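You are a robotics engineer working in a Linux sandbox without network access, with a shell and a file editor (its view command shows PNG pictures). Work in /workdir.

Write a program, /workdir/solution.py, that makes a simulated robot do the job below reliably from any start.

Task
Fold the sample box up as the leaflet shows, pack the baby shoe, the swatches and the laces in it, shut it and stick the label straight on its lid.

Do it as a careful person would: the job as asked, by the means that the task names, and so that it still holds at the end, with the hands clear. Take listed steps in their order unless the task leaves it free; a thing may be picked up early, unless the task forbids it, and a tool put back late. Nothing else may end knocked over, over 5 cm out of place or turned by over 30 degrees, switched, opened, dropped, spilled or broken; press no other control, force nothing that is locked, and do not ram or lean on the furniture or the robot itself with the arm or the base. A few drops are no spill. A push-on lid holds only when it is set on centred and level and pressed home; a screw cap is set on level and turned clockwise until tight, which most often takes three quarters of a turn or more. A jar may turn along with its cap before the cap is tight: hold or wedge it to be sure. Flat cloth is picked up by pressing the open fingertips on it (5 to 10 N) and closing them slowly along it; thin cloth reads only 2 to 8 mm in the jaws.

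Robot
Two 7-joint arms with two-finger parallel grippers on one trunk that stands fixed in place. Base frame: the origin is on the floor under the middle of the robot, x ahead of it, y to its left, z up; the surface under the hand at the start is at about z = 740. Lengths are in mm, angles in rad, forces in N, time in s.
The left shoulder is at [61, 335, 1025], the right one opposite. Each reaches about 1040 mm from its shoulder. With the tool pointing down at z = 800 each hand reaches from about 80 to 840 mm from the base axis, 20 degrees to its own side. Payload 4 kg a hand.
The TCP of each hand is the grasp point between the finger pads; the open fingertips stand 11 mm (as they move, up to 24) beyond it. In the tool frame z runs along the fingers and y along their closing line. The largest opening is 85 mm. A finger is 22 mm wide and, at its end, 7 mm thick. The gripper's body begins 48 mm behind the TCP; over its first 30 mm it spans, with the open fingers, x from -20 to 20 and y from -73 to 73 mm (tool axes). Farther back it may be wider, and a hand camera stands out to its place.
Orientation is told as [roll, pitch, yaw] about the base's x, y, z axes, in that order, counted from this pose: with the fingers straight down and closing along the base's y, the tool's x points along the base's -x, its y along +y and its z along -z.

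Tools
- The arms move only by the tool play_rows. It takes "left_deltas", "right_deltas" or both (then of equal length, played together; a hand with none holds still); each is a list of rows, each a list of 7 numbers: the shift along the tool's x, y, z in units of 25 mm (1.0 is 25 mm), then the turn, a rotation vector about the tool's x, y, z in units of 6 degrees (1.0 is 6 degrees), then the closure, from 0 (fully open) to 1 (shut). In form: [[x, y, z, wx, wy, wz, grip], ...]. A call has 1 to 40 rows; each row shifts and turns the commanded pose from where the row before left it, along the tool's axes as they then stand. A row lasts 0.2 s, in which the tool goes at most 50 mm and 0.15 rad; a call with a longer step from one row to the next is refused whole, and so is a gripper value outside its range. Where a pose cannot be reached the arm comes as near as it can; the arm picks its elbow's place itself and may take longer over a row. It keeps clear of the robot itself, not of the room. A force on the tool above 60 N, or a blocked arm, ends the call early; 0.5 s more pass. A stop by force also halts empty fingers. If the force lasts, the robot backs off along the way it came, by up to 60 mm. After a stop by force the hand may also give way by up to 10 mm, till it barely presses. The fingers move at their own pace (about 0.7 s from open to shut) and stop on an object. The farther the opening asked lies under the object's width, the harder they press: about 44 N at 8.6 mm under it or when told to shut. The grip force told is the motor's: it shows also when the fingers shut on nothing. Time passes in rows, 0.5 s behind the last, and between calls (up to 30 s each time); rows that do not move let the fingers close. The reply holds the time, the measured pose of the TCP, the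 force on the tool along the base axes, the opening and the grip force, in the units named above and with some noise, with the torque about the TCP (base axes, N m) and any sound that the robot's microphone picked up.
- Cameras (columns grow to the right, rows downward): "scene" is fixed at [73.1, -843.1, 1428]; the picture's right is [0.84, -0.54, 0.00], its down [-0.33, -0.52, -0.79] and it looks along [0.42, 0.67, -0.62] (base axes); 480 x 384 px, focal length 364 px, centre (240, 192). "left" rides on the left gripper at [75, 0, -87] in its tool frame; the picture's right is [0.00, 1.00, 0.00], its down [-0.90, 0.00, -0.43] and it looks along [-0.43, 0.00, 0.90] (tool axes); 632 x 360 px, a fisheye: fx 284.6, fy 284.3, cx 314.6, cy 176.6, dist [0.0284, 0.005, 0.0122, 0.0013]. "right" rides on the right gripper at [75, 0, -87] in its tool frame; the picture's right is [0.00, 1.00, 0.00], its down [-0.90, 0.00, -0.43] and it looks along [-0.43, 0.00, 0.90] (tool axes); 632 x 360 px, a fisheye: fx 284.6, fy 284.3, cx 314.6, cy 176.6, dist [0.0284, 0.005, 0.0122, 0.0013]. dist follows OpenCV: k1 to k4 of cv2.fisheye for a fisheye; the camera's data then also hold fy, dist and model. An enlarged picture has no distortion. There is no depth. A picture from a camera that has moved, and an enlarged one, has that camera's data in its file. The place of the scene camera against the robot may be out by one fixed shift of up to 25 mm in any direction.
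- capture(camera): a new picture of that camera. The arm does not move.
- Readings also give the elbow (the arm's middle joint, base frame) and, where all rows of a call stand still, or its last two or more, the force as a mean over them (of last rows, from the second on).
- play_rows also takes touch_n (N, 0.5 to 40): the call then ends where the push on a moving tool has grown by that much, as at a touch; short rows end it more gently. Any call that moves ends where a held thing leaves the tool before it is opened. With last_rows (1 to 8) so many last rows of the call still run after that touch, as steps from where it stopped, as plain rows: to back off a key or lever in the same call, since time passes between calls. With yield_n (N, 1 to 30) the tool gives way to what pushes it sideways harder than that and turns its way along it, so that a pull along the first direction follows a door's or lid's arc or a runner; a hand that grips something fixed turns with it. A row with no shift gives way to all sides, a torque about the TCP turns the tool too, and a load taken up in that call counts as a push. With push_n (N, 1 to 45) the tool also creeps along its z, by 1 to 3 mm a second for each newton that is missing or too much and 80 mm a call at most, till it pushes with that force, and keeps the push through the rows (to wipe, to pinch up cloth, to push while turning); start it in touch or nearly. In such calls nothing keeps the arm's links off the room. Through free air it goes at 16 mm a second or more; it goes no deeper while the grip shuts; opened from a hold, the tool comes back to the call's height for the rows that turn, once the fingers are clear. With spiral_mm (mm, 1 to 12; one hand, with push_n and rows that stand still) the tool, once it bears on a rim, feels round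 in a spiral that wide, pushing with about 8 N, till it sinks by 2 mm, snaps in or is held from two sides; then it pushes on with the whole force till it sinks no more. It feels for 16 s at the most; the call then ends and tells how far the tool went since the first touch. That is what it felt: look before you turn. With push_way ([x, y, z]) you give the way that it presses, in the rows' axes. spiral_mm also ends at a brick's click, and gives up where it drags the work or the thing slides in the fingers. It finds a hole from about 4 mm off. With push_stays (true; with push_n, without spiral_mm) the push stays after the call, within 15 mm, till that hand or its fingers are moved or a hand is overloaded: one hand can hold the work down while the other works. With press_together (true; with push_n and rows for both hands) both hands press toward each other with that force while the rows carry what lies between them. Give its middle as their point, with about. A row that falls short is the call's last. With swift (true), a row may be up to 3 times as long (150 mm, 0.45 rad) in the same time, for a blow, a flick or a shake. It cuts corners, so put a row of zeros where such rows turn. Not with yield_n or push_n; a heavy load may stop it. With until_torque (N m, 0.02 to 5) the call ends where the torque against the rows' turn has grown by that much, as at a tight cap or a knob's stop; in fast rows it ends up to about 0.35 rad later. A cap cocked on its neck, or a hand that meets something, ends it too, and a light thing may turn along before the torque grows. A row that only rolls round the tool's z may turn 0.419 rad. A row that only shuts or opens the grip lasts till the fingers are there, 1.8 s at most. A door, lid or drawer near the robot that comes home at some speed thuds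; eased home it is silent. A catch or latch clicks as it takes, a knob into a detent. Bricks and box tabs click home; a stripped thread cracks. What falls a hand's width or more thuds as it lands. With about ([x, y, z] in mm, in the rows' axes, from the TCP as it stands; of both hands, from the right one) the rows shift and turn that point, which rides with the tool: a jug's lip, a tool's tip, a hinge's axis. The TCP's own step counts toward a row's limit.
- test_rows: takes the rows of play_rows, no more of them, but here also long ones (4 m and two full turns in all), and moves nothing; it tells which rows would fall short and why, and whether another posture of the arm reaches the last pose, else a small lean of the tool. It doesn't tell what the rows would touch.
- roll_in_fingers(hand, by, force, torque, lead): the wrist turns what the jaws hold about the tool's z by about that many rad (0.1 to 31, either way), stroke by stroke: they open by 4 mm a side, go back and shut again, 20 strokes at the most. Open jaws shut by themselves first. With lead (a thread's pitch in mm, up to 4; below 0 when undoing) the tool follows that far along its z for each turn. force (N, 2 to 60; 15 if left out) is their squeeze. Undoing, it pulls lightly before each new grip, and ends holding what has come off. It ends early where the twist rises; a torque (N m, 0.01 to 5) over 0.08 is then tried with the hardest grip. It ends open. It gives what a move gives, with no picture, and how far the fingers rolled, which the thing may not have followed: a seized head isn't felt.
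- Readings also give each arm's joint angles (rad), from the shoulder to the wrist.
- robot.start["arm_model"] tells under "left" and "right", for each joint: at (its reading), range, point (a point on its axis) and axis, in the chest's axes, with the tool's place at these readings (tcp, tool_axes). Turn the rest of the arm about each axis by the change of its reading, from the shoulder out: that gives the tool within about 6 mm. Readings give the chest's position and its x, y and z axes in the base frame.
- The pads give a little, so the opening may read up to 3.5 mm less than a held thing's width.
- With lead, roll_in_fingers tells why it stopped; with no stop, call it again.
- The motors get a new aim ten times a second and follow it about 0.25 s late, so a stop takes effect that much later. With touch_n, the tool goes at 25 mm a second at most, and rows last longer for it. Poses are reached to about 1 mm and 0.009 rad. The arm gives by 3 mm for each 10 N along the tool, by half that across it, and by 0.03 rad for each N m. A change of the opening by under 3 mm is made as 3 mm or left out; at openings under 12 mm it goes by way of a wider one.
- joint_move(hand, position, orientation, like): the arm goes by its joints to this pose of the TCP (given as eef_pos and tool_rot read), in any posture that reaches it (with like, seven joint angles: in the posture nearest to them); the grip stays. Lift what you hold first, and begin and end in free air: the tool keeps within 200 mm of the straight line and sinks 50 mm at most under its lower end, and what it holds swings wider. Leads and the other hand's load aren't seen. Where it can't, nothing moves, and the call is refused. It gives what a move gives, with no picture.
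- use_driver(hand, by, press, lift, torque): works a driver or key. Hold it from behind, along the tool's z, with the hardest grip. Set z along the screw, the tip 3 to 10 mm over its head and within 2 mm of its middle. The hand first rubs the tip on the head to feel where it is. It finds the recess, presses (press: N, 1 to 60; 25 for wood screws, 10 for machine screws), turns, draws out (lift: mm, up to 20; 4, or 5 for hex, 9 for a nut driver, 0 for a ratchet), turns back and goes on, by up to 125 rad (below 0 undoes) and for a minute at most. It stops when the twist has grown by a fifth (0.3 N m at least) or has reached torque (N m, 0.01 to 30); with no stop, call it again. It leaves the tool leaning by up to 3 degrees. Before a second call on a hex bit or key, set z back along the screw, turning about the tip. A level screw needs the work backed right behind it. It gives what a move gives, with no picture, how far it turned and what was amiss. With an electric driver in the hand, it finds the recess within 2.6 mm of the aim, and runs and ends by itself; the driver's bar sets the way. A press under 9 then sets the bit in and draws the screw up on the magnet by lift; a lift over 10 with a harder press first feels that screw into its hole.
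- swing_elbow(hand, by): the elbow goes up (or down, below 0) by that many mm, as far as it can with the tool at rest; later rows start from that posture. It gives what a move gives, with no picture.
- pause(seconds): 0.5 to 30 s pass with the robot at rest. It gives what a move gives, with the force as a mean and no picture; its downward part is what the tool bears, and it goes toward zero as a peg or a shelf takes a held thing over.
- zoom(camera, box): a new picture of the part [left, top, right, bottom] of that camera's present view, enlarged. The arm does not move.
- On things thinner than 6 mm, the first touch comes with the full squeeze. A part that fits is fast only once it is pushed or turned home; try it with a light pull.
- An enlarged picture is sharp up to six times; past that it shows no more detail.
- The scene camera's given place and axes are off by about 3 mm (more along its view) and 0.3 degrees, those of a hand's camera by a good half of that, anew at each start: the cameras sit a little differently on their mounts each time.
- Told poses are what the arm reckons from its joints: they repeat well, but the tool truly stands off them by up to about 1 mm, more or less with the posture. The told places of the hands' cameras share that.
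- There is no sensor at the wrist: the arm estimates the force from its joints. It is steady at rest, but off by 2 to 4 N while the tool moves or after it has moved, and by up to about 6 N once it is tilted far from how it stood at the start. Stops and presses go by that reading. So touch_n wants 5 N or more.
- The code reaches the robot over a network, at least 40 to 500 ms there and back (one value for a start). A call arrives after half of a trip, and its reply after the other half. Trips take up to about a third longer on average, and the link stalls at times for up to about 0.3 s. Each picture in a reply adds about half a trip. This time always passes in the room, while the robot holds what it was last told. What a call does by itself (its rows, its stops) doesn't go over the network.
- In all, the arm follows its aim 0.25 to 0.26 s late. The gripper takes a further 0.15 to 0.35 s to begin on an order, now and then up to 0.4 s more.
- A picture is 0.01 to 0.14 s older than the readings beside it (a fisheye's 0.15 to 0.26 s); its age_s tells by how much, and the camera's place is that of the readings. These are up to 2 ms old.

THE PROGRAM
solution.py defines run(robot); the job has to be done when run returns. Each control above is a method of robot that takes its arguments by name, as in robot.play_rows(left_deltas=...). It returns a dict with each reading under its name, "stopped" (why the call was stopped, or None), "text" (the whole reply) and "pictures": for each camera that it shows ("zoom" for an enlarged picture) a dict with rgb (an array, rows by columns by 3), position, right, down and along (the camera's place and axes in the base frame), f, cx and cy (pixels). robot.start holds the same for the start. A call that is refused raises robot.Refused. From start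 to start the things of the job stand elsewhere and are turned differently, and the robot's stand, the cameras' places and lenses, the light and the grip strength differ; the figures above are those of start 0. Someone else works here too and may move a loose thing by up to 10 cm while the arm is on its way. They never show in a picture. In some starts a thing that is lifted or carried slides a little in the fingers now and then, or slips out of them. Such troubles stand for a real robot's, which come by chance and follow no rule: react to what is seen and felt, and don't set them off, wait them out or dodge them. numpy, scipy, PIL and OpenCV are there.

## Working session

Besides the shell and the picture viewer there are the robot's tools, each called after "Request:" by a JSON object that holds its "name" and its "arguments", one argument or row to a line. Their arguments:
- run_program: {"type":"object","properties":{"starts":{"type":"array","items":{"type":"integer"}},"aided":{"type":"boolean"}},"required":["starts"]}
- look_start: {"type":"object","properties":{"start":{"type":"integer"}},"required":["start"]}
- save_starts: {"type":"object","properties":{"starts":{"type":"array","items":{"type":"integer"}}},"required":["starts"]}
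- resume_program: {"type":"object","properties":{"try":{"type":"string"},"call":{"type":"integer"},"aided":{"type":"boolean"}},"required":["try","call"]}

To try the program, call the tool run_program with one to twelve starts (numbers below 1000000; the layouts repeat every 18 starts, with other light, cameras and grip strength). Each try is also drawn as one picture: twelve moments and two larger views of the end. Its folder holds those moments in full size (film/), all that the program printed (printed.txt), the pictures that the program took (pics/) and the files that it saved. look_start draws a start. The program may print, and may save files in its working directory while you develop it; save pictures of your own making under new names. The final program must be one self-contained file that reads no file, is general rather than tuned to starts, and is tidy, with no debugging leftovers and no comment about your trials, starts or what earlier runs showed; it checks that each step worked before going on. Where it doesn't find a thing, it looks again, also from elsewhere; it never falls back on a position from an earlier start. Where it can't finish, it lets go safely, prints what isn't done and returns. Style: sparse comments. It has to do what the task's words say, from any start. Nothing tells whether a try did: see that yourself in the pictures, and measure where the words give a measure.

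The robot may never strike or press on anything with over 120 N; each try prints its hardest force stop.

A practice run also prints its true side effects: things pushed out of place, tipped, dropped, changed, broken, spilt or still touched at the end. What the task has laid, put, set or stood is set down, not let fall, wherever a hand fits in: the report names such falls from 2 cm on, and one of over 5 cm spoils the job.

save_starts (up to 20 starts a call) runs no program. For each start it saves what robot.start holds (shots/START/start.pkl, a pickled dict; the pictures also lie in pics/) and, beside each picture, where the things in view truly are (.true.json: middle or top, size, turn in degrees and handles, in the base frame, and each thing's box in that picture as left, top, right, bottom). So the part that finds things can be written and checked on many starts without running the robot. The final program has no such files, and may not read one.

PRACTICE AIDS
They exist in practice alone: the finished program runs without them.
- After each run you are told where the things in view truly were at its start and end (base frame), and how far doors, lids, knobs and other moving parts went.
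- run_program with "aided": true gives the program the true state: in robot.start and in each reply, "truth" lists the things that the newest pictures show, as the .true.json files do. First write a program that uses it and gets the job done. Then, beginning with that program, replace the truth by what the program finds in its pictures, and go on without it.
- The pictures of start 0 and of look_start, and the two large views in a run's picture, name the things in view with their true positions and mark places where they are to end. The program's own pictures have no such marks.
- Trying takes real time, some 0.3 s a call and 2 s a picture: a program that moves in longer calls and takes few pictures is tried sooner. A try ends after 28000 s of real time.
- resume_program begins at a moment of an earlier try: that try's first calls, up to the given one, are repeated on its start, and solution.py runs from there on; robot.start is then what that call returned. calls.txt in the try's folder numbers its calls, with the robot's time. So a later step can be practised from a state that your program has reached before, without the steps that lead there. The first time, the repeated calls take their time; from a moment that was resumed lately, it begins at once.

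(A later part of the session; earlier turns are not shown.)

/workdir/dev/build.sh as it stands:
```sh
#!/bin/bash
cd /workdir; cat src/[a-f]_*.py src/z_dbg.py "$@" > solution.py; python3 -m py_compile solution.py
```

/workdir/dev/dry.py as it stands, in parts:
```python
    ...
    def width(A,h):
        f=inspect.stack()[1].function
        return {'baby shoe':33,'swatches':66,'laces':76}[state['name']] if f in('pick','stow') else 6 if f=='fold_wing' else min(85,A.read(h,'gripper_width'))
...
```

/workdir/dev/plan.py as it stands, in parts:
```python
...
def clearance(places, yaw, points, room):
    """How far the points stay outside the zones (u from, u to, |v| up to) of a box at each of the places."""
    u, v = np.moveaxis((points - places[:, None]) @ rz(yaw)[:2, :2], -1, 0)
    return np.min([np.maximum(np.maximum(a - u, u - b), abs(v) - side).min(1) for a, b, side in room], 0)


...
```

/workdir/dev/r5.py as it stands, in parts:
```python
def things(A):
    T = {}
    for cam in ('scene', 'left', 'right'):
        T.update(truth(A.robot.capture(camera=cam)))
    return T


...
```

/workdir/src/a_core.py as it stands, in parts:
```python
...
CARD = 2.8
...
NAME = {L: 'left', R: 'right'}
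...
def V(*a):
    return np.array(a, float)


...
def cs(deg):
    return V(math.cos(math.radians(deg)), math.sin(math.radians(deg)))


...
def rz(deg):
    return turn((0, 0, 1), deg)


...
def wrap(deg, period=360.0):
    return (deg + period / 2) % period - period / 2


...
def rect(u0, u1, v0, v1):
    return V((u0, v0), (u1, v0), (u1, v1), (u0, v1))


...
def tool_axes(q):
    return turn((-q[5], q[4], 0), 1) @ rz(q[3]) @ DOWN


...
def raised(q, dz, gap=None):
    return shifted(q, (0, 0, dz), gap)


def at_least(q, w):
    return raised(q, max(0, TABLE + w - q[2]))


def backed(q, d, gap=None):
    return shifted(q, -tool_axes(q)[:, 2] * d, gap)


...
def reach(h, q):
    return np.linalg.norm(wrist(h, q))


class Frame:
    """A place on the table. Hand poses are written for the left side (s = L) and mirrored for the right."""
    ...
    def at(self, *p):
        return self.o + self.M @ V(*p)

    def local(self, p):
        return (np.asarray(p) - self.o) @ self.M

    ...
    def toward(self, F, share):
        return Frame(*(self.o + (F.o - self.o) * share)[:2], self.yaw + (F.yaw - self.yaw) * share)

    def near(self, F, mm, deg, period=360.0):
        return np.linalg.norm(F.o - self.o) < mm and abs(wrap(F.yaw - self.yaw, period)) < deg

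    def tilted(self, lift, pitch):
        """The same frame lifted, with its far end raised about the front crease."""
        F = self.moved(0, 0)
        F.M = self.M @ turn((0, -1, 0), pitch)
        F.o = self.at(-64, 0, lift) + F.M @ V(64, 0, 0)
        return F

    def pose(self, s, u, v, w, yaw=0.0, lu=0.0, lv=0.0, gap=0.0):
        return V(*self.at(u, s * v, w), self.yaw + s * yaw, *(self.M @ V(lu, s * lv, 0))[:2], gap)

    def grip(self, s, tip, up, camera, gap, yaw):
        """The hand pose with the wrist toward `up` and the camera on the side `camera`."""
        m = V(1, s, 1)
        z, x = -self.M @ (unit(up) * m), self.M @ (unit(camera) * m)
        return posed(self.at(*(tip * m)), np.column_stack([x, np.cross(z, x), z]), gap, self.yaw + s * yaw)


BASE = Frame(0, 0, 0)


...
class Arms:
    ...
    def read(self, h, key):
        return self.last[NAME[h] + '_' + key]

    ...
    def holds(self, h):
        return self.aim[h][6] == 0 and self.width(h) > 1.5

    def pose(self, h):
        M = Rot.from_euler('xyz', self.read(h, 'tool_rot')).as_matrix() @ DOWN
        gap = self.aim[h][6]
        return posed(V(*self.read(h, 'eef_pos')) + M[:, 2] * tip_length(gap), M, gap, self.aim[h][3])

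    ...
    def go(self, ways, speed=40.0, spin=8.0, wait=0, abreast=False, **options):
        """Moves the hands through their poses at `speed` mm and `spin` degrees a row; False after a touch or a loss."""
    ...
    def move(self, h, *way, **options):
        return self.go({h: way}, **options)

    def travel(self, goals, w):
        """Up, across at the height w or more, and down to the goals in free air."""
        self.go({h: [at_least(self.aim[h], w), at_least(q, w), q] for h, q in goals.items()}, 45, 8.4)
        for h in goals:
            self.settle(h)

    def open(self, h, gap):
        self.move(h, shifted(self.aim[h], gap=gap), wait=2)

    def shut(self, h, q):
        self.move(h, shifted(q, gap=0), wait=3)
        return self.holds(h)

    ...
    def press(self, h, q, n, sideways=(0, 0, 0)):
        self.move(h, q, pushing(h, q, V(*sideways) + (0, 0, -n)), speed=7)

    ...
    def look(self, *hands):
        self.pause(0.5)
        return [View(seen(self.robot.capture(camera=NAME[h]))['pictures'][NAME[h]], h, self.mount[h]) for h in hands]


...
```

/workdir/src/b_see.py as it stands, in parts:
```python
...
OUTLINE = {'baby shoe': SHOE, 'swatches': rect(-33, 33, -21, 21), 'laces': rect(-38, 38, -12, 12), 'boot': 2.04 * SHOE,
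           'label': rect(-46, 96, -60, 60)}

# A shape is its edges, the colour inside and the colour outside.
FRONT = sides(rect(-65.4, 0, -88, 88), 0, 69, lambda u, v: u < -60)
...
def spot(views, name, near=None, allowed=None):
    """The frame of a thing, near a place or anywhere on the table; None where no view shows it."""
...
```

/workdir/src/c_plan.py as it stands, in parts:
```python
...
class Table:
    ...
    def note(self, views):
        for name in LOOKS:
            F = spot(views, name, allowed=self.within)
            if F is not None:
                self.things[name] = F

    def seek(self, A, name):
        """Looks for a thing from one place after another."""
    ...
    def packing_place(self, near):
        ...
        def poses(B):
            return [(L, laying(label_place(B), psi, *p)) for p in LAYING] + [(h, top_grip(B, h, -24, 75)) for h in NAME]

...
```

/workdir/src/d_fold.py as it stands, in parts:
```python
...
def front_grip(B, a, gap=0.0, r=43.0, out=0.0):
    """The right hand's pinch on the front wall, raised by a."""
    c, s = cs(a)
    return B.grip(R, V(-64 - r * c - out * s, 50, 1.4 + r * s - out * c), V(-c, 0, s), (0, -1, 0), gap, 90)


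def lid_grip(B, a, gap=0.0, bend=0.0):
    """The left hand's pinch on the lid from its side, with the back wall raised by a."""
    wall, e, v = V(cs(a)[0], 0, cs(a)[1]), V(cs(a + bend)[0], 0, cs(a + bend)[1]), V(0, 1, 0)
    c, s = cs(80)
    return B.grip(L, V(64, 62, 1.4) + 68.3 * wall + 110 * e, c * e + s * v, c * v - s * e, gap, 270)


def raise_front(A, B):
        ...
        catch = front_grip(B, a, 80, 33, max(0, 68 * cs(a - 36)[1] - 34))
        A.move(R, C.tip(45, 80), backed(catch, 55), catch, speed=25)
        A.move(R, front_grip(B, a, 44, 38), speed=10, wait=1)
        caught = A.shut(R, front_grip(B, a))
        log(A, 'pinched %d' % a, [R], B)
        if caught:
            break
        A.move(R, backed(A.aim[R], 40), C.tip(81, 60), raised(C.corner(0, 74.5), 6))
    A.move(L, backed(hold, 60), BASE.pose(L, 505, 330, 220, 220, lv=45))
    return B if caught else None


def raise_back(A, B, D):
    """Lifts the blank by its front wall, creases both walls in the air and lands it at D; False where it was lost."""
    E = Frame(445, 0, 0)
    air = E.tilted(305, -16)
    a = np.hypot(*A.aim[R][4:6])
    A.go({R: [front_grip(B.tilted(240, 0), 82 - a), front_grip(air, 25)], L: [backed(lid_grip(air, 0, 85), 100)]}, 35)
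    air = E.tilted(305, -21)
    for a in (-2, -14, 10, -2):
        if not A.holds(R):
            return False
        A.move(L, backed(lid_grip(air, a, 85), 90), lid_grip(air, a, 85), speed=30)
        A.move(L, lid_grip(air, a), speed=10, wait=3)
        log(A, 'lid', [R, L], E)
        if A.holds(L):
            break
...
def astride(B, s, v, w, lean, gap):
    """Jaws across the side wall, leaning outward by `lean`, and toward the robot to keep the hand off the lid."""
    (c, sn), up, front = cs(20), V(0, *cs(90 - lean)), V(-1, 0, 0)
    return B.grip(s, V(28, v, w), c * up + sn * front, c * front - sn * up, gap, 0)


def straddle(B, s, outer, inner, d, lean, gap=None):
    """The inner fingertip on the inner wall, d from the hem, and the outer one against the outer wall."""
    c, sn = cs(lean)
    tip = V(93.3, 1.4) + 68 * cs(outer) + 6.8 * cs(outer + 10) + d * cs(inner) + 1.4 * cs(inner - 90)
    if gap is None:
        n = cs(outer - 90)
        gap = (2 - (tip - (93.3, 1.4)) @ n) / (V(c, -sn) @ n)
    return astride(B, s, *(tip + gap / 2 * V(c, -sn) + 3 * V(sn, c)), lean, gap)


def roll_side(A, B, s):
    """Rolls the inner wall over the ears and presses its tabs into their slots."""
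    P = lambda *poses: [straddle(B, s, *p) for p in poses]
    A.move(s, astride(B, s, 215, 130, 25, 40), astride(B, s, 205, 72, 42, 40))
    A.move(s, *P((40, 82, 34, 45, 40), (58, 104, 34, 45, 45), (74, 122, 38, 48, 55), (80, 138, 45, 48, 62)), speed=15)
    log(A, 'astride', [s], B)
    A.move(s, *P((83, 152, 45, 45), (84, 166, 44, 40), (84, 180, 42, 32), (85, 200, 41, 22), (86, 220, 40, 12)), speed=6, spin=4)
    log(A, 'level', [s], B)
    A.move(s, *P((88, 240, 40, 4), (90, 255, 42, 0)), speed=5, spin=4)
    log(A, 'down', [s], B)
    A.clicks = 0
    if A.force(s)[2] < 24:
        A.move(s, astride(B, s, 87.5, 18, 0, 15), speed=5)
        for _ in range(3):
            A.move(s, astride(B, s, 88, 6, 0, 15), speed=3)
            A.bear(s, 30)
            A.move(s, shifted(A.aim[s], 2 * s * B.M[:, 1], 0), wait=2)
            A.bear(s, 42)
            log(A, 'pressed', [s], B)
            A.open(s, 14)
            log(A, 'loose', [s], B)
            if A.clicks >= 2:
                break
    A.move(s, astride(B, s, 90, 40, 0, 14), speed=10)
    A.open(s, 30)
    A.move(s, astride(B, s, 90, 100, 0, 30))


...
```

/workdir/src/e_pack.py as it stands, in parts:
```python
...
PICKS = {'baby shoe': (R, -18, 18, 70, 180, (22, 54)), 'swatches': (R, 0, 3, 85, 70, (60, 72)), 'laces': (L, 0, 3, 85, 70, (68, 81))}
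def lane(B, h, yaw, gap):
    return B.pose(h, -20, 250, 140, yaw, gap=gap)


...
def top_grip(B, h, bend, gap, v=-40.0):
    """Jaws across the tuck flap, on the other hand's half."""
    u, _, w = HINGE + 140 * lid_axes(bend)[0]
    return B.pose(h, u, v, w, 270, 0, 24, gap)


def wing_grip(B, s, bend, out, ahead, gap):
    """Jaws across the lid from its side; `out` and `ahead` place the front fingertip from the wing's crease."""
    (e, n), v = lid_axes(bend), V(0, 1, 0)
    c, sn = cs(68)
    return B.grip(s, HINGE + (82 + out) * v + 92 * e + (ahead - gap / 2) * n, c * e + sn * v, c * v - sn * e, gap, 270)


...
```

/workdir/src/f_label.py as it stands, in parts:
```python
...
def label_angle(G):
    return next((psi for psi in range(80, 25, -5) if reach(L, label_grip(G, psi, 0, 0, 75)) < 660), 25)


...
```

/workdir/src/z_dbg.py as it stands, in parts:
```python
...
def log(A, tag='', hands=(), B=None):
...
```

```bash
cd /workdir; cat src/e_pack.py src/f_label.py src/z_dbg.py; cat dev/dry.py
```

```text
# ---------------------------------------------------------------- packing
# For each thing: the hand, its place along the thing, height, opening, usual yaw, and the widths of a good grip.
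PICKS = {'baby shoe': (R, -18, 18, 70, 180, (22, 54)), 'swatches': (R, 0, 3, 85, 70, (60, 72)), 'laces': (L, 0, 3, 85, 70, (68, 81))}


def lane(B, h, yaw, gap):
    return B.pose(h, -20, 250, 140, yaw, gap=gap)


def pick_pose(F, name):
    h, along, w, gap, usual, _ = PICKS[name]
    yaw = F.yaw + (0 if name == 'baby shoe' else 90)
    return V(*F.at(along, 0, w), h * usual + wrap(yaw - h * usual, 180), 0, 0, gap)


def pick(A, table, name):
    """Takes a thing from the table and lifts it; gives its frame and the pose of the grip, or None."""
    h, *_, (narrowest, widest) = PICKS[name]
    F = table.things[name]
    for _ in range(5):
        A.travel({h: at_least(pick_pose(F, name), 75)}, 140)
        G = spot(A.look(h), name, F, table.within) or table.seek(A, name)
        same, F = F.near(G, 12, 12, 180), G
        table.things[name] = F
        if same:
            break
    q = pick_pose(F, name)
    q[3] = A.aim[h][3] + wrap(q[3] - A.aim[h][3], 180)
    A.move(h, at_least(q, 50), speed=20)
    A.move(h, q, speed=12, touch_n=14)
    if A.pose(h)[2] < q[2] + 5 and A.shut(h, q) and narrowest < A.width(h) < widest:
        log(A, 'gripped', [h])
        A.move(h, at_least(A.aim[h], 140), speed=25)
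        return F, q
    log(A, 'missed', [h])
    A.open(h, q[6])
    A.move(h, at_least(A.aim[h], 100), speed=25)
    return None


def stow(A, B, name, toe):
    """Sets the held thing down in the tray and slides it to its place; False where it met the rim or was lost."""
    h = PICKS[name][0]
    yaw, v, w, u0, u1, lean = {'baby shoe': (270, 18 * toe, 23, 21, 21, -14), 'swatches': (0, 3, 3, -28, -8, 0),
                               'laces': (0, 0, 4, -46, -40, 6)}[name]
    P = lambda u, d, gap=0.0: backed(B.pose(h, u, v, CARD + w, yaw, lean, 0, gap), d)
    if not (A.holds(h) and A.move(h, lane(B, h, yaw, 0), P(u0, 120), P(u0, 85))):
        return False
    A.move(h, P(u0, 12), speed=15, touch_n=14)
    if not A.holds(h) or A.pose(h)[2] > P(u0, 28)[2]:
        log(A, 'rim', [h], B)
        A.move(h, P(u0, 120), speed=20)
        return False
    gap = min(85, A.width(h) + 9)
    A.move(h, P(u0, 2), P(u1, 2), P(u1, 0), speed=6)
    log(A, 'slid', [h], B)
    A.open(h, gap)
    A.move(h, P(u1, 120, gap), speed=20)
    return True


def steady(A, B, h):
    """Rests a hand on the top of its side wall."""
    q = B.pose(h, -10, 81, 75.8, 0, 0, 45)
    A.travel({h: raised(q, 8)}, 130)
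    A.press(h, q, 10)


def pack(A, table, B, name):
    h = PICKS[name][0]
    for _ in range(5):
        A.travel({-h: lane(B, -h, 0, 60)}, 140)
        B, view = find_box(A, h, B, TRAY)
        inside = lambda places: (abs((places - B.o[:2]) @ B.M[:2, :2]) < (62, 85)).all(-1)
        colour, w = {'baby shoe': ('red', 25), 'swatches': ('brown', 20), 'laces': ('blue', 15)}[name]
        area = 120 * 166 * share(view, colour, B, [(u, v, w) for u in range(-60, 61, 3) for v in range(-82, 83, 3)])
        log(A, 'in tray %s %d' % (name, area), [], B)
        if area > {'baby shoe': 1200, 'swatches': 600, 'laces': 250}[name]:
            return B
        A.move(h, lane(B, h, 60, 60))
        held = pick(A, table, name)
        if held is None:
            continue
        F, q = held
        steady(A, B, -h)
        if not stow(A, B, name, np.sign(cs(q[3]) @ cs(F.yaw))) and A.holds(h):
            A.travel({h: at_least(shifted(q, gap=0), 60)}, 140)
            let_go(A, h)
    raise Trouble('the %s cannot be got into the box' % name)


# ---------------------------------------------------------------- shutting
HINGE = V(64, 0, 69.7)


def lid_axes(bend):
    """Along the lid from its hinge, and out of its inner face; the lid stands upright at 0."""
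    c, s = cs(bend)
    return V(-s, 0, c), V(-c, 0, -s)


def top_grip(B, h, bend, gap, v=-40.0):
    """Jaws across the tuck flap, on the other hand's half."""
    u, _, w = HINGE + 140 * lid_axes(bend)[0]
    return B.pose(h, u, v, w, 270, 0, 24, gap)


def wing_grip(B, s, bend, out, ahead, gap):
    """Jaws across the lid from its side; `out` and `ahead` place the front fingertip from the wing's crease."""
    (e, n), v = lid_axes(bend), V(0, 1, 0)
    c, sn = cs(68)
    return B.grip(s, HINGE + (82 + out) * v + 92 * e + (ahead - gap / 2) * n, c * e + sn * v, c * v - sn * e, gap, 270)


def fold_wing(A, B, s, rest):
    """One hand holds the lid upright while the hand s folds its wing flat on it and keeps hold of both."""
    ahead = B.M @ V(12, 0, 0)
    A.go({-s: [B.pose(-s, -20, 150, 300, 200, 0, 24, 75), shifted(top_grip(B, -s, rest, 75, 115), ahead)],
          s: [B.pose(s, -20, 220, 200, 200, 0, 40, 44), wing_grip(B, s, 0, 100, 0, 44)]})
    for lean in (rest, rest + 22, rest - 22):
        A.move(-s, shifted(top_grip(B, -s, lean, 75), ahead), speed=25)
        if A.shut(-s, top_grip(B, -s, lean, 0)):
            break
        A.open(-s, 75)
        A.move(-s, shifted(top_grip(B, -s, lean, 75, 115), ahead))
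    else:
        raise Trouble('the lid cannot be got hold of')
    A.move(-s, *(raised(top_grip(B, -s, a, 0), -3) for a in span(lean, 0, 10)), speed=15)
    A.bear(-s, 12)
    log(A, 'upright', [-s], B)
    for _ in range(3):
        A.move(s, wing_grip(B, s, 0, 85, -26, 44), wing_grip(B, s, 0, 36, -24, 44), speed=25)
        A.move(s, *(wing_grip(B, s, 0, *p, 44) for p in ((36, 0), (28, 18), (14, 29), (0, 33), (-13, 30), (-23, 23))), speed=12)
        A.move(s, wing_grip(B, s, 0, -22, 12, 22), wing_grip(B, s, 0, -20, 1, 0), speed=6, wait=6)
        log(A, 'wing flat', [s, -s], B)
        if 4.3 < A.width(s) < 12:
            A.open(-s, 30)
            A.move(-s, raised(top_grip(B, -s, 0, 30, -10), 65), speed=25)
            return
        A.move(s, wing_grip(B, s, 0, -20, 22, 44), wait=2)
        A.move(s, wing_grip(B, s, 0, 85, 22, 44), speed=15)
    raise Trouble('the %s wing does not fold' % NAME[s])


def tuck_pose(B, bend, fold, deeper):
    """The right fingertip on the outside of the tuck flap."""
    e, (d, inward) = lid_axes(bend)[0], lid_axes(bend + fold)
    lean = -np.interp(bend + fold, (100, 170), (0, 14))
    off = 1.4 + 10 * abs(inward @ lid_axes(90 - lean)[0]) - deeper
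    return B.pose(R, *(HINGE + (0, -35, 0) + 123.7 * e + 34 * d - off * inward), 180, lean, 8)


def on_lid(B, bend, above=0.0):
    return B.pose(R, *(HINGE + 100 * lid_axes(bend)[0] + (0, 0, 1.6 + 10 * abs(cs(bend)[0]) + above)), 180, 0, 8)


def shut_box(A, B):
    fold_wing(A, B, R, -24)
    A.move(L, B.pose(L, 64, 220, 250, 270, 0, 40, 44))
    A.move(R, wing_grip(B, R, 0, -20, 22, 44), wait=2)
    A.move(R, wing_grip(B, R, 0, 70, 22, 44), speed=15)
    A.move(R, B.pose(R, -20, 200, 200, 120, 0, 30, 60))
    B, _ = find_box(A, R, B, TRAY)
    fold_wing(A, B, L, -12)
    hold = lambda a, gap=0: raised(wing_grip(B, L, a, -20, 1 + gap / 2, gap), -3)
    A.go({L: [hold(a) for a in (0, 14, 28)], R: [raised(tuck_pose(B, 28, 0, -15), 70)]}, 30)
    A.move(R, tuck_pose(B, 28, 0, -12))
    A.move(R, *(tuck_pose(B, 28, f, f / 25) for f in span(0, 105, 14)), speed=12)
    log(A, 'tuck', [L, R], B)
    bends = span(28, 66, 6)
    A.go({L: [hold(a) for a in bends], R: [tuck_pose(B, a, 105, 5) for a in bends]}, 8, abreast=True)
    log(A, 'lid 66', [L, R], B)
    off = tuck_pose(B, 66, 105, -14)
    A.move(R, off, raised(off, 55), on_lid(B, 66, 25), on_lid(B, 66), speed=20)
    A.move(L, hold(66, 12), wait=2)
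    A.move(L, backed(A.aim[L], 70), speed=12)
    A.move(R, on_lid(B, 75), on_lid(B, 83), speed=6)
    for deep in (4, 8, 11):
        A.move(R, on_lid(B, 90, -deep), speed=6, wait=4)
        log(A, 'shut', [R], B)
        A.move(R, on_lid(B, 90, 25), speed=5)
        A.go({R: [on_lid(B, 90, 100)], L: [B.pose(L, -20, 250, 200, 240, 0, 60, 18)]})
        B, _ = find_box(A, R, B, SHUT)
        A.travel({R: B.pose(R, -20, 170, 110, 270, 0, 45, 85)}, 160)
        ajar = share(A.look(R)[0], 'card', B, [(u, 82, w) for u in range(-55, -19, 5) for w in (78, 81, 84)])
        log(A, 'ajar %.2f' % ajar, [], B)
        if ajar < 0.3:
            return B
        A.travel({R: on_lid(B, 90, 60)}, 200)
    raise Trouble('the lid does not stay shut')


# ---------------------------------------------------------------- the label
# How far past its place the hand holds the label, how high over the lid, and how steeply.
LAYING = [(16, 110, 0), (18, 70, 20), (18, 52, 30), (15, 38, 35), (12, 28, 35)]


def label_place(B):
    return B.moved(2, -20)


def label_grip(G, psi, du, dv, w, slope=0.0, roll=0.0, gap=0.0):
    """Jaws across the label's near left corner, coming in from `psi` degrees left of straight ahead."""
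    M = turn((1, 0, 0), roll) @ turn((0, 1, 0), slope)
    c, s = cs(psi)
    return G.grip(L, V(du - 31 - 11 * s, 38 + dv, w), M @ V(-c, s, 0), M @ V(s, c, 0), gap, 220)


def laying(S, psi, du, w, slope, gap=0.0):
    return label_grip(S, psi, du, 0, LID + w, slope, 0, gap)


def label_angle(G):
    return next((psi for psi in range(80, 25, -5) if reach(L, label_grip(G, psi, 0, 0, 75)) < 660), 25)


def fetch_label(A, table, B):
    """Peels the label off its feeder by the corner that overhangs; gives the angle of the grip."""
    G = table.things['label']
    for _ in range(4):
        A.travel({L: G.pose(L, -40, 0, 150, 180, gap=60)}, 170)
        views = A.look(L)
        F = spot(views, 'label', G, table.within) or table.seek(A, 'label')
        same, G = G.near(F, 25, 10), F
        if same:
            break
    table.things['label'] = G = fit_edges(views, G, ON_FEEDER, 5)[0]
    psi = label_angle(G)
    P = lambda d=0.0, gap=0.0: label_grip(G, psi, 0, 0, 75.2 + d, gap=gap)
    peeled = lambda d: label_grip(G, psi, 0, -d * d / 100, 75.2 + d, 0, math.degrees(math.asin(d / 45)))
    A.move(L, backed(P(90, 18), 50), backed(P(0, 18), 50))
    A.settle(L)
    A.move(L, P(0, 18), speed=15)
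    A.shut(L, P())
    log(A, 'pinch %d' % psi, [L], G)
    slack = A.force(L)[2]
    A.move(L, *map(peeled, (4, 8, 12, 16)), speed=1.5, wait=2)
    log(A, 'peeled', [L], G)
    if slack - A.force(L)[2] > 4:
        A.move(L, *map(peeled, (20, 25, 30)), speed=1.5, wait=2)
    A.move(L, P(40), P(110), speed=10)
    log(A, 'up', [L], G)
    return psi


def watch_pose(B):
    return B.pose(R, 0, 110, 160, 90, 0, 25, 60)


def lay_label(A, B, psi):
    """Lays the label's far part on the lid and steers it to its place; gives the hand's pose, or None with no label."""
    S = T = label_place(B)
    for p, speed in zip(LAYING, (30, 20, 6, 6, 6)):
        A.move(L, laying(T, psi, *p), speed=speed)
    for _ in range(4):
        F = spot_shape(A.look(R)[0], S, LAID, 45, 0.3)
        log(A, 'laid', [L], S)
        if F is None or S.near(F, 3, 1.2):
            break
        du, dv, _ = F.local(S.o)
        T = Frame(*(S.o + rz(S.yaw - F.yaw) @ (T.o - F.o))[:2], T.yaw + S.yaw - F.yaw)
        A.move(L, *(laying(T, psi, *p) for p in LAYING[1:]), speed=8)
    return F and laying(T, psi, *LAYING[-1])


def stick_label(A, table, B):
    for _ in range(3):
        A.travel({R: watch_pose(B)}, 160)
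        psi = fetch_label(A, table, B)
        held = lay_label(A, B, psi)
        if held is not None:
            break
        A.move(L, at_least(A.aim[L], 180))
        let_go(A, L)
    else:
        raise Trouble('the label does not come off its feeder')
    S = label_place(B)
    q = S.pose(R, 12, -12, LID + 2.5, 90, 0, 15)
    A.move(R, raised(q, 30), raised(q, 10))
    A.press(R, q, 15)
    A.move(L, raised(held, 3, 10), wait=2)
    A.move(L, backed(A.aim[L], 20), speed=3)
    A.move(L, backed(A.aim[L], 100), B.pose(L, -20, 280, 220, 240, 0, 45, 18))
    A.move(R, raised(q, 30))
    B, view = find_box(A, R, B, SHUT)
    S = spot_shape(view, S, ON_LID, 30) or S
    dabs = [S.pose(R, u, -v, LID, 90, gap=40) for v in (-38, -13, 13, 38) for u in (14, 0, -14)]
    A.move(R, raised(dabs[0], 30))
    A.move(R, *(p for q in dabs for p in (raised(q, 5), *[pushing(R, q, (0, 0, -12))] * 2, raised(q, 5))), speed=10)
    B, view = find_box(A, R, B, SHUT)
    F = spot_shape(view, label_place(B), ON_LID, 30)
    note('label', F, B)
    if F is None or not label_place(B).near(F, 15, 5):
        raise Trouble('the label is not straight in its place')


# ---------------------------------------------------------------- the job
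def let_go(A, *hands):
    """Sets down what the hands hold, opens them and lifts them."""
    hands = hands or tuple(NAME)
    for h in hands:
        A.settle(h)
    holding = [h for h in hands if A.holds(h)]
    if holding:
        depth = min(A.aim[h][2] for h in holding) - TABLE - 4
        A.go({h: [raised(A.aim[h], -depth)] for h in holding}, 10, touch_n=8)
    A.go({h: [shifted(A.aim[h], gap=min(85, A.width(h) + 20))] for h in hands}, wait=2)
    A.go({h: [backed(A.aim[h], 50), at_least(backed(A.aim[h], 50), 160)] for h in hands}, 20)


def run(robot):
    A, table = Arms(robot), Table()
    left = ['folding the box', *('packing the ' + name for name in PICKS), 'shutting the box', 'labelling it']
    try:
        B = fold_box(A, table)
        left.pop(0)
        for name in PICKS:
            B = pack(A, table, B, name)
            left.pop(0)
        B = shut_box(A, B)
        left.pop(0)
        stick_label(A, table, B)
        left.pop(0)
        A.go({h: [B.pose(h, -20, 280, 260, 120, gap=60)] for h in NAME})
    except (Trouble, robot.Refused) as why:
        print('Stopped: %s. Not done: %s.' % (why, ', '.join(left) or 'nothing'))
        try:
            let_go(A)
        except (Trouble, robot.Refused) as why:
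            print('The hands could not be drawn back: %s.' % why)


SHORT = {'front wall': 'F', 'back wall': 'B', 'lid': 'Lid', 'tuck flap': 'T', 'left front ear': 'LFe', 'left back ear': 'LBe',
         'right front ear': 'RFe', 'right back ear': 'RBe', 'left outer wall': 'LO', 'left wall top': 'LT', 'left inner wall': 'LI',
         'right outer wall': 'RO', 'right wall top': 'RT', 'right inner wall': 'RI', 'left lid wing': 'LW', 'right lid wing': 'RW'}
SEEN, TRUE, PEND, CALLS = {}, {}, [], [0]


def out(s):
    with open('log.txt', 'a') as f:
        f.write(s + '\n')


def seen(r):
    TRUE.update({t['name']: t for t in r.get('truth', [])})
    return r


def fmt(x):
    if isinstance(x, Frame):
        return '(%.1f,%.1f,%.1f)' % (*x.o[:2], x.yaw)
    if isinstance(x, np.ndarray):
        return str(np.round(x, 1).tolist())
    return '%.2f' % x if isinstance(x, float) else str(x)


def true_of(name):
    t = TRUE.get({'blank': 'sample box', 'boot': 'football boot'}.get(name, name))
    return t and 'T(%d,%d,%d)' % (*t['centre'][:2], wrap(t['yaw'] + (0 if name == 'laces' else 90)))


def note(*a):
    name = a[1] if a[0] == 'spot' else a[0]
    name = 'blank' if name.startswith('shape') else name
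    out('   ' + ' '.join(map(fmt, a)) + ' ' + (true_of(name) or ''))


def trace(A):
    seen(A.last)
    for ln in A.last['text'].split('\n'):
        if ln and not ln.startswith(('t:', 'left_', 'right_', 'chest', 'left joints', 'right joints', 'stops so', 'hardest')):
            out(' !! t%.0f %s' % (A.last['t'], ln[:200]))


def log(A, tag='', hands=(), B=None):
    T = {t['name']: t for t in A.last.get('truth', [])}
    s = '%s t%.0f' % (tag, A.last['t'])
    for h in hands:
        p, f = A.pose(h)[:3], A.force(h)
        d = A.aim[h][:3] - p
        if B is not None:
            p, f, d = B.local(p), f @ B.M, d @ B.M
        s += ' %s[%.1f %.1f %.1f] d[%.0f %.0f %.0f] f[%.0f %.0f %.0f]' % (NAME[h][0], *p, *d, *f)
        if A.width(h) > 1:
            s += ' w%.1f' % A.width(h)
    if 'sample box' in T and B is not None:
        b = T['sample box']
        s += ' box%.0f,%.0f,%.0f/%d' % (*B.local(b['centre'])[:2], wrap(b['yaw'] + 90 - B.yaw), b['tilt'])
    for k, v in SHORT.items():
        if 'sample box ' + k in T:
            a = T['sample box ' + k]['now']
            if abs(a - SEEN.get(k, 0)) > 1.9:
                s += ' %s%.0f' % (v, a)
                SEEN[k] = a
    out(s)
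"""Kinematic dry run of solution.py with mocked vision. usage: dry.py start..."""
import sys,importlib.util,inspect,os
sys.path.insert(0,'/workdir/dev')
from fake import *
import p1
from multiprocessing import Pool
H={'baby shoe':44,'swatches':17,'laces':18,'boot':70,'label':75}
BOOT={1:(483,-408),2:(433,-458),3:(433,-408),4:(433,-458),6:(583,-458),7:(433,-508),9:(433,-358),10:(583,-408),11:(483,-508),12:(483,-358),13:(433,-558),15:(483,-458),16:(483,-408)}
def hand(p,M,g):
    tip=p+M[:,2]*np.interp(g,[0,21,42,64,85],[23.8,23.5,21.6,17.6,10.8]); P=[]
    for s,x,y in ((0,11,g/2+6.5),(15,11,g/2+13),(33,13,g/2+20),(51,15,g/2+32),(70,18,(g/2+32+62+g*.15)/2),(90,20,62+g*.15),(130,32,32),(200,32,32),(270,32,32),(333,32,32)):
        P+=[(a*x,b*y,-s) for a in(-1,0,1) for b in(-1,1)]
    P+=[(x,y,-s) for x in(58,92,-58) for y in(-20,20) for s in(96,139)]
    return tip+np.array(P)@M.T
def one(n):
    sp=importlib.util.spec_from_file_location('sol','/workdir/solution.py'); m=importlib.util.module_from_spec(sp); sp.loader.exec_module(m)
    T=p1.scene(n); th={}
    for k in ('baby shoe','swatches','laces','boot','feeder'):
        try: F=p1.tf(T,k); th['label' if k=='feeder' else k]=m.Frame(*F.o[:2],F.yaw)
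        except KeyError: th[k]=m.Frame(*BOOT[n],0)
    b=T['sample box']; B0=m.Frame(*b['centre'][:2],wrap(b['yaw']+90))
    msgs={}; gone=set()
    def where():
        fs=[f for f in inspect.stack() if f.filename.endswith('solution.py') and f.function not in('go','move','travel','open','shut','press','<genexpr>','bear')]
        return '%s:%d'%(fs[0].function,fs[0].lineno)
    def say(kind,val,extra=''):
        k=(where(),kind)
        if k not in msgs or val<msgs[k][0]: msgs[k]=(val,extra)
    class F2(Fake):
        def play_rows(s,**kw):
            hs=[h for h in s.K if kw.get(h+'_deltas')]; N=len(kw[hs[0]+'_deltas']); w=where()
            for i in range(N):
                for h in hs:
                    p,M=s.P[h]; r=V(*kw[h+'_deltas'][i])
                    assert np.linalg.norm(r[:3])<=2.0 and np.linalg.norm(r[3:6])*math.radians(6)<=0.15 and 0<=r[6]<=1,r
                    p=p+M@r[:3]*25; M=M@turn(r[3:6],6); s.g[h]=85*(1-r[6]); s.P[h]=(p,M)
                    s.q[h],e,a=s.K[h].ik(p,M,s.q[h],1,15)
                    if e+a*3>3: say(h[0]+' short',-round(e+a*3),str(np.degrees(s.q[h]).astype(int).tolist()))
                    P=hand(p,M,s.g[h])
                    for k,F in th.items():
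                        if k in gone or (w.startswith('pick') and k==state['name']): continue
                        o=m.OUTLINE[k]; q=F.local(P)
                        for lo,hi,top in ([(o.min(0),o.max(0),H[k])] if not(k=='label' and w.startswith('fetch')) else [((-14,-60),(96,60),75)]):
                            d=np.maximum(np.maximum(lo-q[:,:2],q[:,:2]-hi).max(1),q[:,2]-top).min()
                            if d<6: say(h[0]+' hits '+k,round(d))
                    if P[18:,2].min()<745: say(h[0]+' table',round(P[18:,2].min()-740))
                (P,r),(Q,u)=s.body('left'),s.body('right')
                d=np.linalg.norm(P[:,None]-Q[None],axis=-1)-r[:,None]-u[None]
                if d.min()<NEAR: say('near',int(d.min()),str(tuple(map(int,np.unravel_index(d.argmin(),d.shape)))))
            s.t+=N*0.2+0.7; s.n+=1
            return s.reply('heard: click, click')
    state={'name':None}
    m.out=lambda s:None; m.log=lambda *a,**k:None; m.trace=lambda A:None; places=[]
    m.note=lambda *a: places.append(np.round(a[2:]).astype(int).tolist()) if a[0]=='place' else None
    m.Arms.look=lambda A,*h:[m.View.__new__(m.View) for _ in h]
    class VV:
        def __init__(s,*a): s.hand=a[1] if a else 1
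        def remount(s,m): pass
    m.View=VV; m.Arms.look=lambda A,*hs:[VV(0,h) for h in hs]
    m.spot_blank=lambda v:B0; m.edge_marks=lambda *a:[range(200)]; m.fit_mounts=lambda *a:{1:0,-1:0}; m.fit_edges=lambda v,F,*a:(F,0)
    m.table_edge=lambda *a:th['boot'].o[0]-205; m.spot=lambda v,name,*a,**k:th[name]; m.spot_shape=lambda v,F,*a:F
    m.Arms.holds=lambda A,h:A.aim[h][6]==0; m.Arms.bear=lambda *a:None
    def width(A,h):
        f=inspect.stack()[1].function
        return {'baby shoe':33,'swatches':66,'laces':76}[state['name']] if f in('pick','stow') else 6 if f=='fold_wing' else min(85,A.read(h,'gripper_width'))
    m.Arms.width=width
    def share(v,c,*a): return 0 if c=='card' or state['name'] not in gone else 1
    m.share=share
    pack0,pick0=m.pack,m.pick
    def pack(A,t,B,name): state['name']=name; return pack0(A,t,B,name)
    def pick(A,t,name): r=pick0(A,t,name); gone.add(name); return r
    m.pack,m.pick=pack,pick
    f=F2(n); f.n=0; m.run(f)
    return '== %d t%.0f calls %d %s psi %d\n'%(n,f.t,f.n,places,m.label_angle(th['label']))+''.join('   %s %s %s %s\n'%(*k,*v) for k,v in msgs.items())
if __name__=='__main__':
    with Pool(2) as p:
        for r in p.imap(one,[int(a) for a in sys.argv[1:]]): print(r,end='',flush=True)
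```

```bash
cd /workdir; python3 - <<'E'
import re
def sub(f,a,b,n=1):
    s=open(f).read(); assert s.count(a)>=1,(f,a); open(f,'w').write(s.replace(a,b) if n==0 else s.replace(a,b,n))
f='src/d_fold.py'
sub(f,'''    (c, sn), up, front = cs(20), V(0, *cs(90 - lean)), V(-1, 0, 0)
    return B.grip(s, V(28, v, w), c * up + sn * front, c * front - sn * up, gap, 0)''',
'''    (c, sn), up, front = cs(np.interp(lean, (0, 48), (20, 6))), V(0, *cs(90 - lean)), V(-1, 0, 0)
    return B.grip(s, V(28, v, w) + (11 * sn - 0.8) * up, c * up + sn * front, c * front - sn * up, gap, 0)''')
sub(f,"gap / 2 * V(c, -sn) + 3 * V(sn, c)), lean, gap)","gap / 2 * V(c, -sn)), lean, gap)")
sub(f,"astride(B, s, 87.5, 18, 0, 15)","astride(B, s, 87.5, 15, 0, 15)")
sub(f,"astride(B, s, 88, 6, 0, 15)","astride(B, s, 88, 3, 0, 15)")
sub(f,'''    a = np.hypot(*A.aim[R][4:6])
    A.go({R: [front_grip(B.tilted(240, 0), 82 - a), front_grip(air, 25)], L: [backed(lid_grip(air, 0, 85), 100)]}, 35)
''','''    a = 90 - np.hypot(*A.aim[R][4:6])
    A.go({R: [front_grip(B.tilted(150, 0), a), front_grip(B.toward(E, 0.7).tilted(240, 0), a - 12), front_grip(air, 25)],
          L: [backed(lid_grip(air, 0, 85), 100)]}, 35)
''')
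sub(f,"A.move(L, backed(hold, 60), BASE.pose(L, 505, 330, 220, 220, lv=45))","A.move(L, backed(hold, 60), aside(L, 220))")
sub('src/a_core.py','''BASE = Frame(0, 0, 0)
''','''def aside(h, yaw, gap=0.0):
    """A waiting pose at the hand's own side."""
    return Frame(0, 0, 0).pose(h, 505, 330, 220, yaw, 0, 45, gap)
''')
f='src/e_pack.py'
s=open(f).read()
a=s.index('def pick_pose'); b=s.index('def steady')
s=s[:a]+'''def clearance(q, solids):
    """The least room between a hand, on its way in to q, and solids (frame, outline, height)."""
    half = q[6] / 2
    body = [(a * x, b * y, -s) for a in (-1, 1) for b in (-1, 0, 1)
            for s, x, y in ((0, 11, half + 7), (20, 11, half + 15), (51, 15, half + 32), (90, 20, 75), (140, 32, 32), (220, 32, 32))]
    body += [(x, y, -s) for x in (-58, 58, 92) for y in (-20, 20) for s in (96, 139)]
    points = q[:3] + np.concatenate([V(*body) - (0, 0, d) for d in (0, 25, 50, 75)]) @ tool_axes(q).T
    room = []
    for F, outline, height in solids:
        p = F.local(points)
        room.append(np.maximum(np.maximum(outline.min(0) - p[:, :2], p[:, :2] - outline.max(0)).max(1), p[:, 2] - height).min())
    return min(room)


def pick_pose(F, name, solids, usual):
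    """The grip on a thing that best keeps the hand off the solids, and how far it leans toward its camera."""
    h, along, w, gap, _, _ = PICKS[name]
    shoe, options = name == 'baby shoe', []
    for flip in (0, 180):
        yaw = h * 140 + wrap(F.yaw + flip + (0 if shoe else 90) - h * 140)
        for a in (0, -12, 12, -24, 24, -36):
            for b in (0, -10, 10, -20, 20) if shoe else (0,):
                q = V(*F.at(along, 0, w + 11 * abs(cs(a)[1])), yaw, *(rz(yaw) @ V(-a, b, 0))[:2], gap)
                room, arm = clearance(q, solids), min(reach(h, backed(q, d)) for d in (0, 75))
                cost = (np.interp(room, (-40, 5, 15), (300, 12, 0)) + np.interp(arm, (150, 255, 280, 680, 800), (300, 10, 0, 0, 300))
                        + 0.3 * abs(a) + 0.7 * abs(b) + 0.04 * abs(yaw - usual) + 3 * max(0, abs(h * yaw - 140) - 165))
                options.append((cost, room, arm, a, b, q))
    cost, room, arm, a, b, q = min(options, key=lambda o: o[0])
    note('grip', room, arm, a, b, q[3])
    return q, a


def pick(A, table, B, name):
    """Takes a thing from the table and lifts it; gives its frame, the pose of the grip and its lean, or None."""
    h, _, _, _, usual, (narrowest, widest) = PICKS[name]
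    solids = [(F, OUTLINE[k], HEIGHT[k]) for k, F in table.things.items() if k != name]
    solids += [(B, rect(-66, 66, -95, 95), 72), (B, rect(60, 160, -145, 145), 230)]
    F = table.things[name]
    q, lean = pick_pose(F, name, solids, h * usual)
    for _ in range(5):
        A.travel({h: backed(q, 85)}, 140)
        G = spot(A.look(h), name, F, table.within) or table.seek(A, name)
        same, F = F.near(G, 12, 12, 180), G
        table.things[name] = F
        q, lean = pick_pose(F, name, solids, A.aim[h][3])
        if same:
            break
    A.move(h, backed(q, 75), backed(q, 45), speed=20)
    A.move(h, q, speed=12, touch_n=14)
    if A.pose(h)[2] < q[2] + 5 and A.shut(h, q) and narrowest < A.width(h) < widest:
        log(A, 'gripped', [h])
        A.move(h, backed(A.aim[h], 75), at_least(backed(A.aim[h], 75), 140), speed=25)
        return F, q, lean
    log(A, 'missed', [h])
    A.open(h, q[6])
    A.move(h, backed(A.aim[h], 85), speed=25)
    return None


def stow(A, B, name, toe, lean):
    """Sets the held thing down in the tray and slides it to its place; False where it met the rim or was lost."""
    h, tilt = PICKS[name][0], abs(cs(lean)[1])
    yaw, v, w, u0, u1, lu, lv = {'baby shoe': (270, 18 * toe, 23 + 11 * tilt, 21, 21, -14, lean),
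                                 'swatches': (0, 3, 3 + 30 * tilt, -28, -8, 0, 0),
                                 'laces': (0, 0, 4 + 18 * tilt, -46, -40, 6, 0)}[name]
    P = lambda u, d, gap=0.0: raised(backed(B.pose(h, u, v, CARD + w, yaw, lu, 0), d), 0, gap) + V(0, 0, 0, 0, *B.M[:2, 1] * h * lv, 0)
    if not (A.holds(h) and A.move(h, lane(B, h, yaw, 0), P(u0, 120), P(u0, 85))):
        return False
    A.move(h, P(u0, 12), speed=15, touch_n=14)
    if not A.holds(h) or A.pose(h)[2] > P(u0, 28)[2]:
        log(A, 'rim', [h], B)
        A.move(h, P(u0, 120), speed=20)
        return False
    gap = min(85, A.width(h) + 9)
    A.move(h, P(u0, 2), P(u1, 2), P(u1, 0), speed=6)
    log(A, 'slid', [h], B)
    A.open(h, gap)
    A.move(h, P(u1, 120, gap), speed=20)
    return True


def rest_pose(B, h):
    return B.pose(h, -10, 81, 75.8, 0, 8, 40)


'''+s[b:]
s=s.replace('''raised(backed(B.pose(h, u, v, CARD + w, yaw, lu, 0), d), 0, gap) + V(0, 0, 0, 0, *B.M[:2, 1] * h * lv, 0)''','''B.pose(h, u + d * cs(lu)[1], v, CARD + w + d, yaw, lu, lv, gap)''')
s=s.replace('''    q = B.pose(h, -10, 81, 75.8, 0, 0, 45)
    A.travel({h: raised(q, 8)}, 130)
    A.press(h, q, 10)''','''    A.travel({h: raised(rest_pose(B, h), 8)}, 130)
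    A.press(h, rest_pose(B, h), 10)''').replace("B.pose(h, -10, 81, 75.8, 0, 8, 40)","B.pose(h, -10, 81, 75.8, 0, 0, 45)")
s=s.replace("pick(A, table, name)\n        if","pick(A, table, B, name)\n        if").replace("F, q = held","F, q, lean = held").replace("cs(F.yaw))) and","cs(F.yaw)), lean) and")
s=s.replace('''            return B
        A.move(h, lane(B, h, 60, 60))''','''            table.things.pop(name)
            return B
        A.move(h, lane(B, h, 60, 60))''')
s=s.replace("L: [B.pose(L, -20, 250, 200, 240, 0, 60, 18)]","L: [aside(L, 240, 18)]")
s=s.replace("B.pose(R, -20, 170, 110, 270, 0, 45, 85)}","side_view(B)}")
s=s.replace('''def shut_box(A, B):''','''def side_view(B):
    return B.pose(R, -20, 170, 110, 270, 15, 45, 85)


def shut_box(A, B):''')
open(f,'w').write(s)
sub('src/b_see.py',"""'label': rect(-46, 96, -60, 60)}
""","""'label': rect(-46, 96, -60, 60)}
HEIGHT = {'baby shoe': 44, 'swatches': 17, 'laces': 18, 'boot': 70, 'label': 75}
""")
f='src/f_label.py'
sub(f,"B.pose(L, -20, 280, 220, 240, 0, 45, 18)","aside(L, 240, 18)")
sub(f,"B.pose(R, 0, 110, 160, 90, 0, 25, 60)","B.pose(R, 0, 110, 160, 90, 10, 25, 60)")
sub(f,"A.go({h: [B.pose(h, -20, 280, 260, 120, gap=60)] for h in NAME})","A.go({h: [aside(h, 120, 60)] for h in NAME})")
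sub('src/c_plan.py',"[(h, top_grip(B, h, -24, 75)) for h in NAME]","""[
                (h, q) for h in NAME for q in (top_grip(B, h, -24, 75), raised(rest_pose(B, h), 50), wing_grip(B, h, 0, 100, 0, 44))] + [
                (L, backed(wing_grip(B, L, 66, -20, 7, 12), 70)), (R, side_view(B))]""")
sub('dev/dry.py',"def pick(A,t,name): r=pick0(A,t,name)","def pick(A,t,B,name): r=pick0(A,t,B,name)")
sub('dev/dry.py',"if a[0]=='place' else None","if a[0]=='place' else grips.append(np.round(a[1:]).astype(int).tolist()) if a[0]=='grip' else None; grips=[]")
sub('dev/dry.py',"psi %d\\n'%(n,f.t,f.n,places,m.label_angle(th['label']))","psi %d %s\\n'%(n,f.t,f.n,places,m.label_angle(th['label']),grips[1::2])")
E
dev/build.sh; cd dev; NEAR=12 OMP_NUM_THREADS=1 python3 dry.py $(seq 0 17)
```

```text
== 0 t499 calls 198 [[460, -130, 0, 15, 300, 613], [390, -140, -12, 18, 290, 655]] psi 75 [[32, 329, 0, 0, -222], [35, 505, 0, 0, -14], [49, 382, 0, 0, 52]]
== 1 t497 calls 198 [[540, 20, 27, 6, 280, 660], [480, 30, 0, 29, 316, 641]] psi 80 [[41, 391, 0, 0, -260], [35, 504, 0, 0, -8], [66, 299, 0, 0, 79]]
== 2 t498 calls 198 [[460, -10, 0, 3, 316, 611], [460, 10, 0, 30, 292, 616]] psi 80 [[59, 326, 0, 0, -231], [37, 511, 0, 0, -74], [60, 313, 12, 0, 134]]
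== 3 t503 calls 198 [[400, -50, 3, 13, 264, 530], [390, -20, -9, 0, 281, 582]] psi 80 [[40, 301, 24, 0, -111], [20, 487, 0, 0, -245], [54, 368, 0, 0, 66]]
   stow:1035 r short -220 [69, 85, 136, 125, 110, -117, -175]
   stow:1037 r short -168 [90, 65, 101, 134, 87, -84, -175]
== 4 t497 calls 198 [[450, -10, 6, 10, 285, 562], [460, -10, 0, 30, 284, 616]] psi 80 [[25, 293, 0, 0, -133], [41, 444, 0, 0, -75], [25, 298, 0, 0, -18]]
   stick_label:1279 l hits label 0 
== 5 t499 calls 198 [[463, -10, 0, 15, 319, 614], [463, -10, 0, 30, 287, 618]] psi 80 [[11, 441, 0, 0, -172], [37, 565, 0, 0, -54], [0, 246, -36, 0, 143]]
   pick:1017 l hits label 0 
   pick:1020 l short -8 [5, 37, 52, 145, -93, 63, 163]
== 6 t498 calls 198 [[463, 10, 0, 30, 319, 616], [473, 10, -3, 30, 287, 626]] psi 65 [[14, 372, -12, -10, -194], [24, 658, 0, 0, -26], [59, 516, 0, 0, 96]]
== 7 t497 calls 198 [[460, -60, 9, 30, 302, 547], [460, -60, -9, 30, 288, 658]] psi 60 [[38, 328, 0, 0, -211], [9, 591, -12, 0, -3], [62, 326, 0, 0, 39]]
== 8 t495 calls 198 [[550, -60, 21, 30, 323, 642], [500, -20, 0, 30, 316, 654]] psi 80 [[15, 308, 0, 0, -161], [26, 445, 0, 0, -14], [79, 287, 0, 0, 36]]
   stick_label:1279 l hits label 0 
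== 9 t496 calls 198 [[440, 30, 0, 27, 294, 596], [460, 60, 0, 29, 315, 637]] psi 80 [[82, 292, 0, 0, -104], [28, 540, 0, 0, -103], [33, 309, -12, 0, 11]]
== 10 t496 calls 198 [[463, 70, -12, 0, 300, 692], [493, 120, -12, 25, 273, 668]] psi 45 [[71, 676, 0, 0, -169], [33, 494, 0, 0, -78], [27, 406, 0, 0, 80]]
   lift_side:838 l hits laces 5 
   peel:691 l hits laces 4 
== 11 t501 calls 198 [[540, -70, 6, 22, 389, 647], [490, -50, 0, 30, 301, 658]] psi 80 [[46, 312, 12, 0, -200], [14, 522, 12, 0, -156], [51, 280, 0, 0, 67]]
   lay_label:1250 l hits label 4 
== 12 t496 calls 198 [[450, 20, 6, 30, 279, 566], [430, 50, -3, 30, 308, 601]] psi 80 [[20, 569, 0, 0, -101], [55, 320, 0, 0, -17], [153, 292, 0, 0, 67]]
== 13 t497 calls 198 [[440, -120, 6, 17, 285, 550], [460, -90, -3, 30, 290, 659]] psi 80 [[38, 304, 0, 0, -208], [29, 414, 0, 0, -71], [50, 275, 0, 0, 1]]
   fetch_label:1227 l short -10 [-41, 81, -29, 52, -29, 117, 42]
   stick_label:1279 l hits label -8 
== 14 t498 calls 198 [[493, 30, 12, 30, 295, 571], [493, 30, 0, 30, 327, 652]] psi 80 [[18, 398, 0, 0, -178], [-1, 669, -12, 0, 6], [7, 359, 0, 0, 106]]
   pick:1017 r hits boot 0 
== 15 t498 calls 198 [[500, 10, 0, 10, 356, 652], [500, 10, 0, 30, 326, 650]] psi 80 [[45, 347, 0, 0, -197], [54, 498, 0, 0, -35], [13, 410, 0, 0, 141]]
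   roll_side:872 l hits label 6 
== 16 t496 calls 198 [[440, 100, 0, 30, 297, 610], [400, 120, 0, 30, 284, 622]] psi 75 [[26, 390, 0, 0, -213], [92, 551, 0, 0, -57], [49, 454, 0, 0, -4]]
== 17 t499 calls 198 [[400, -70, 3, 26, 269, 530], [430, -60, -6, 30, 289, 627]] psi 80 [[7, 378, 0, -10, -161], [29, 552, 0, 0, -66], [125, 304, 0, 0, 104]]
   pick:1017 r hits boot 4 
```

```bash
cd /workdir; python3 - <<'E'
def sub(f,a,b,n=1):
    s=open(f).read(); assert s.count(a)>=1,(f,a); open(f,'w').write(s.replace(a,b) if n==0 else s.replace(a,b,n))
sub('src/f_label.py',"A.move(L, backed(A.aim[L], 100), aside(L, 240, 18))","A.move(L, backed(A.aim[L], 60), at_least(backed(A.aim[L], 80), 190), aside(L, 240, 18))")
E
dev/build.sh
```

```text
(no output)
```

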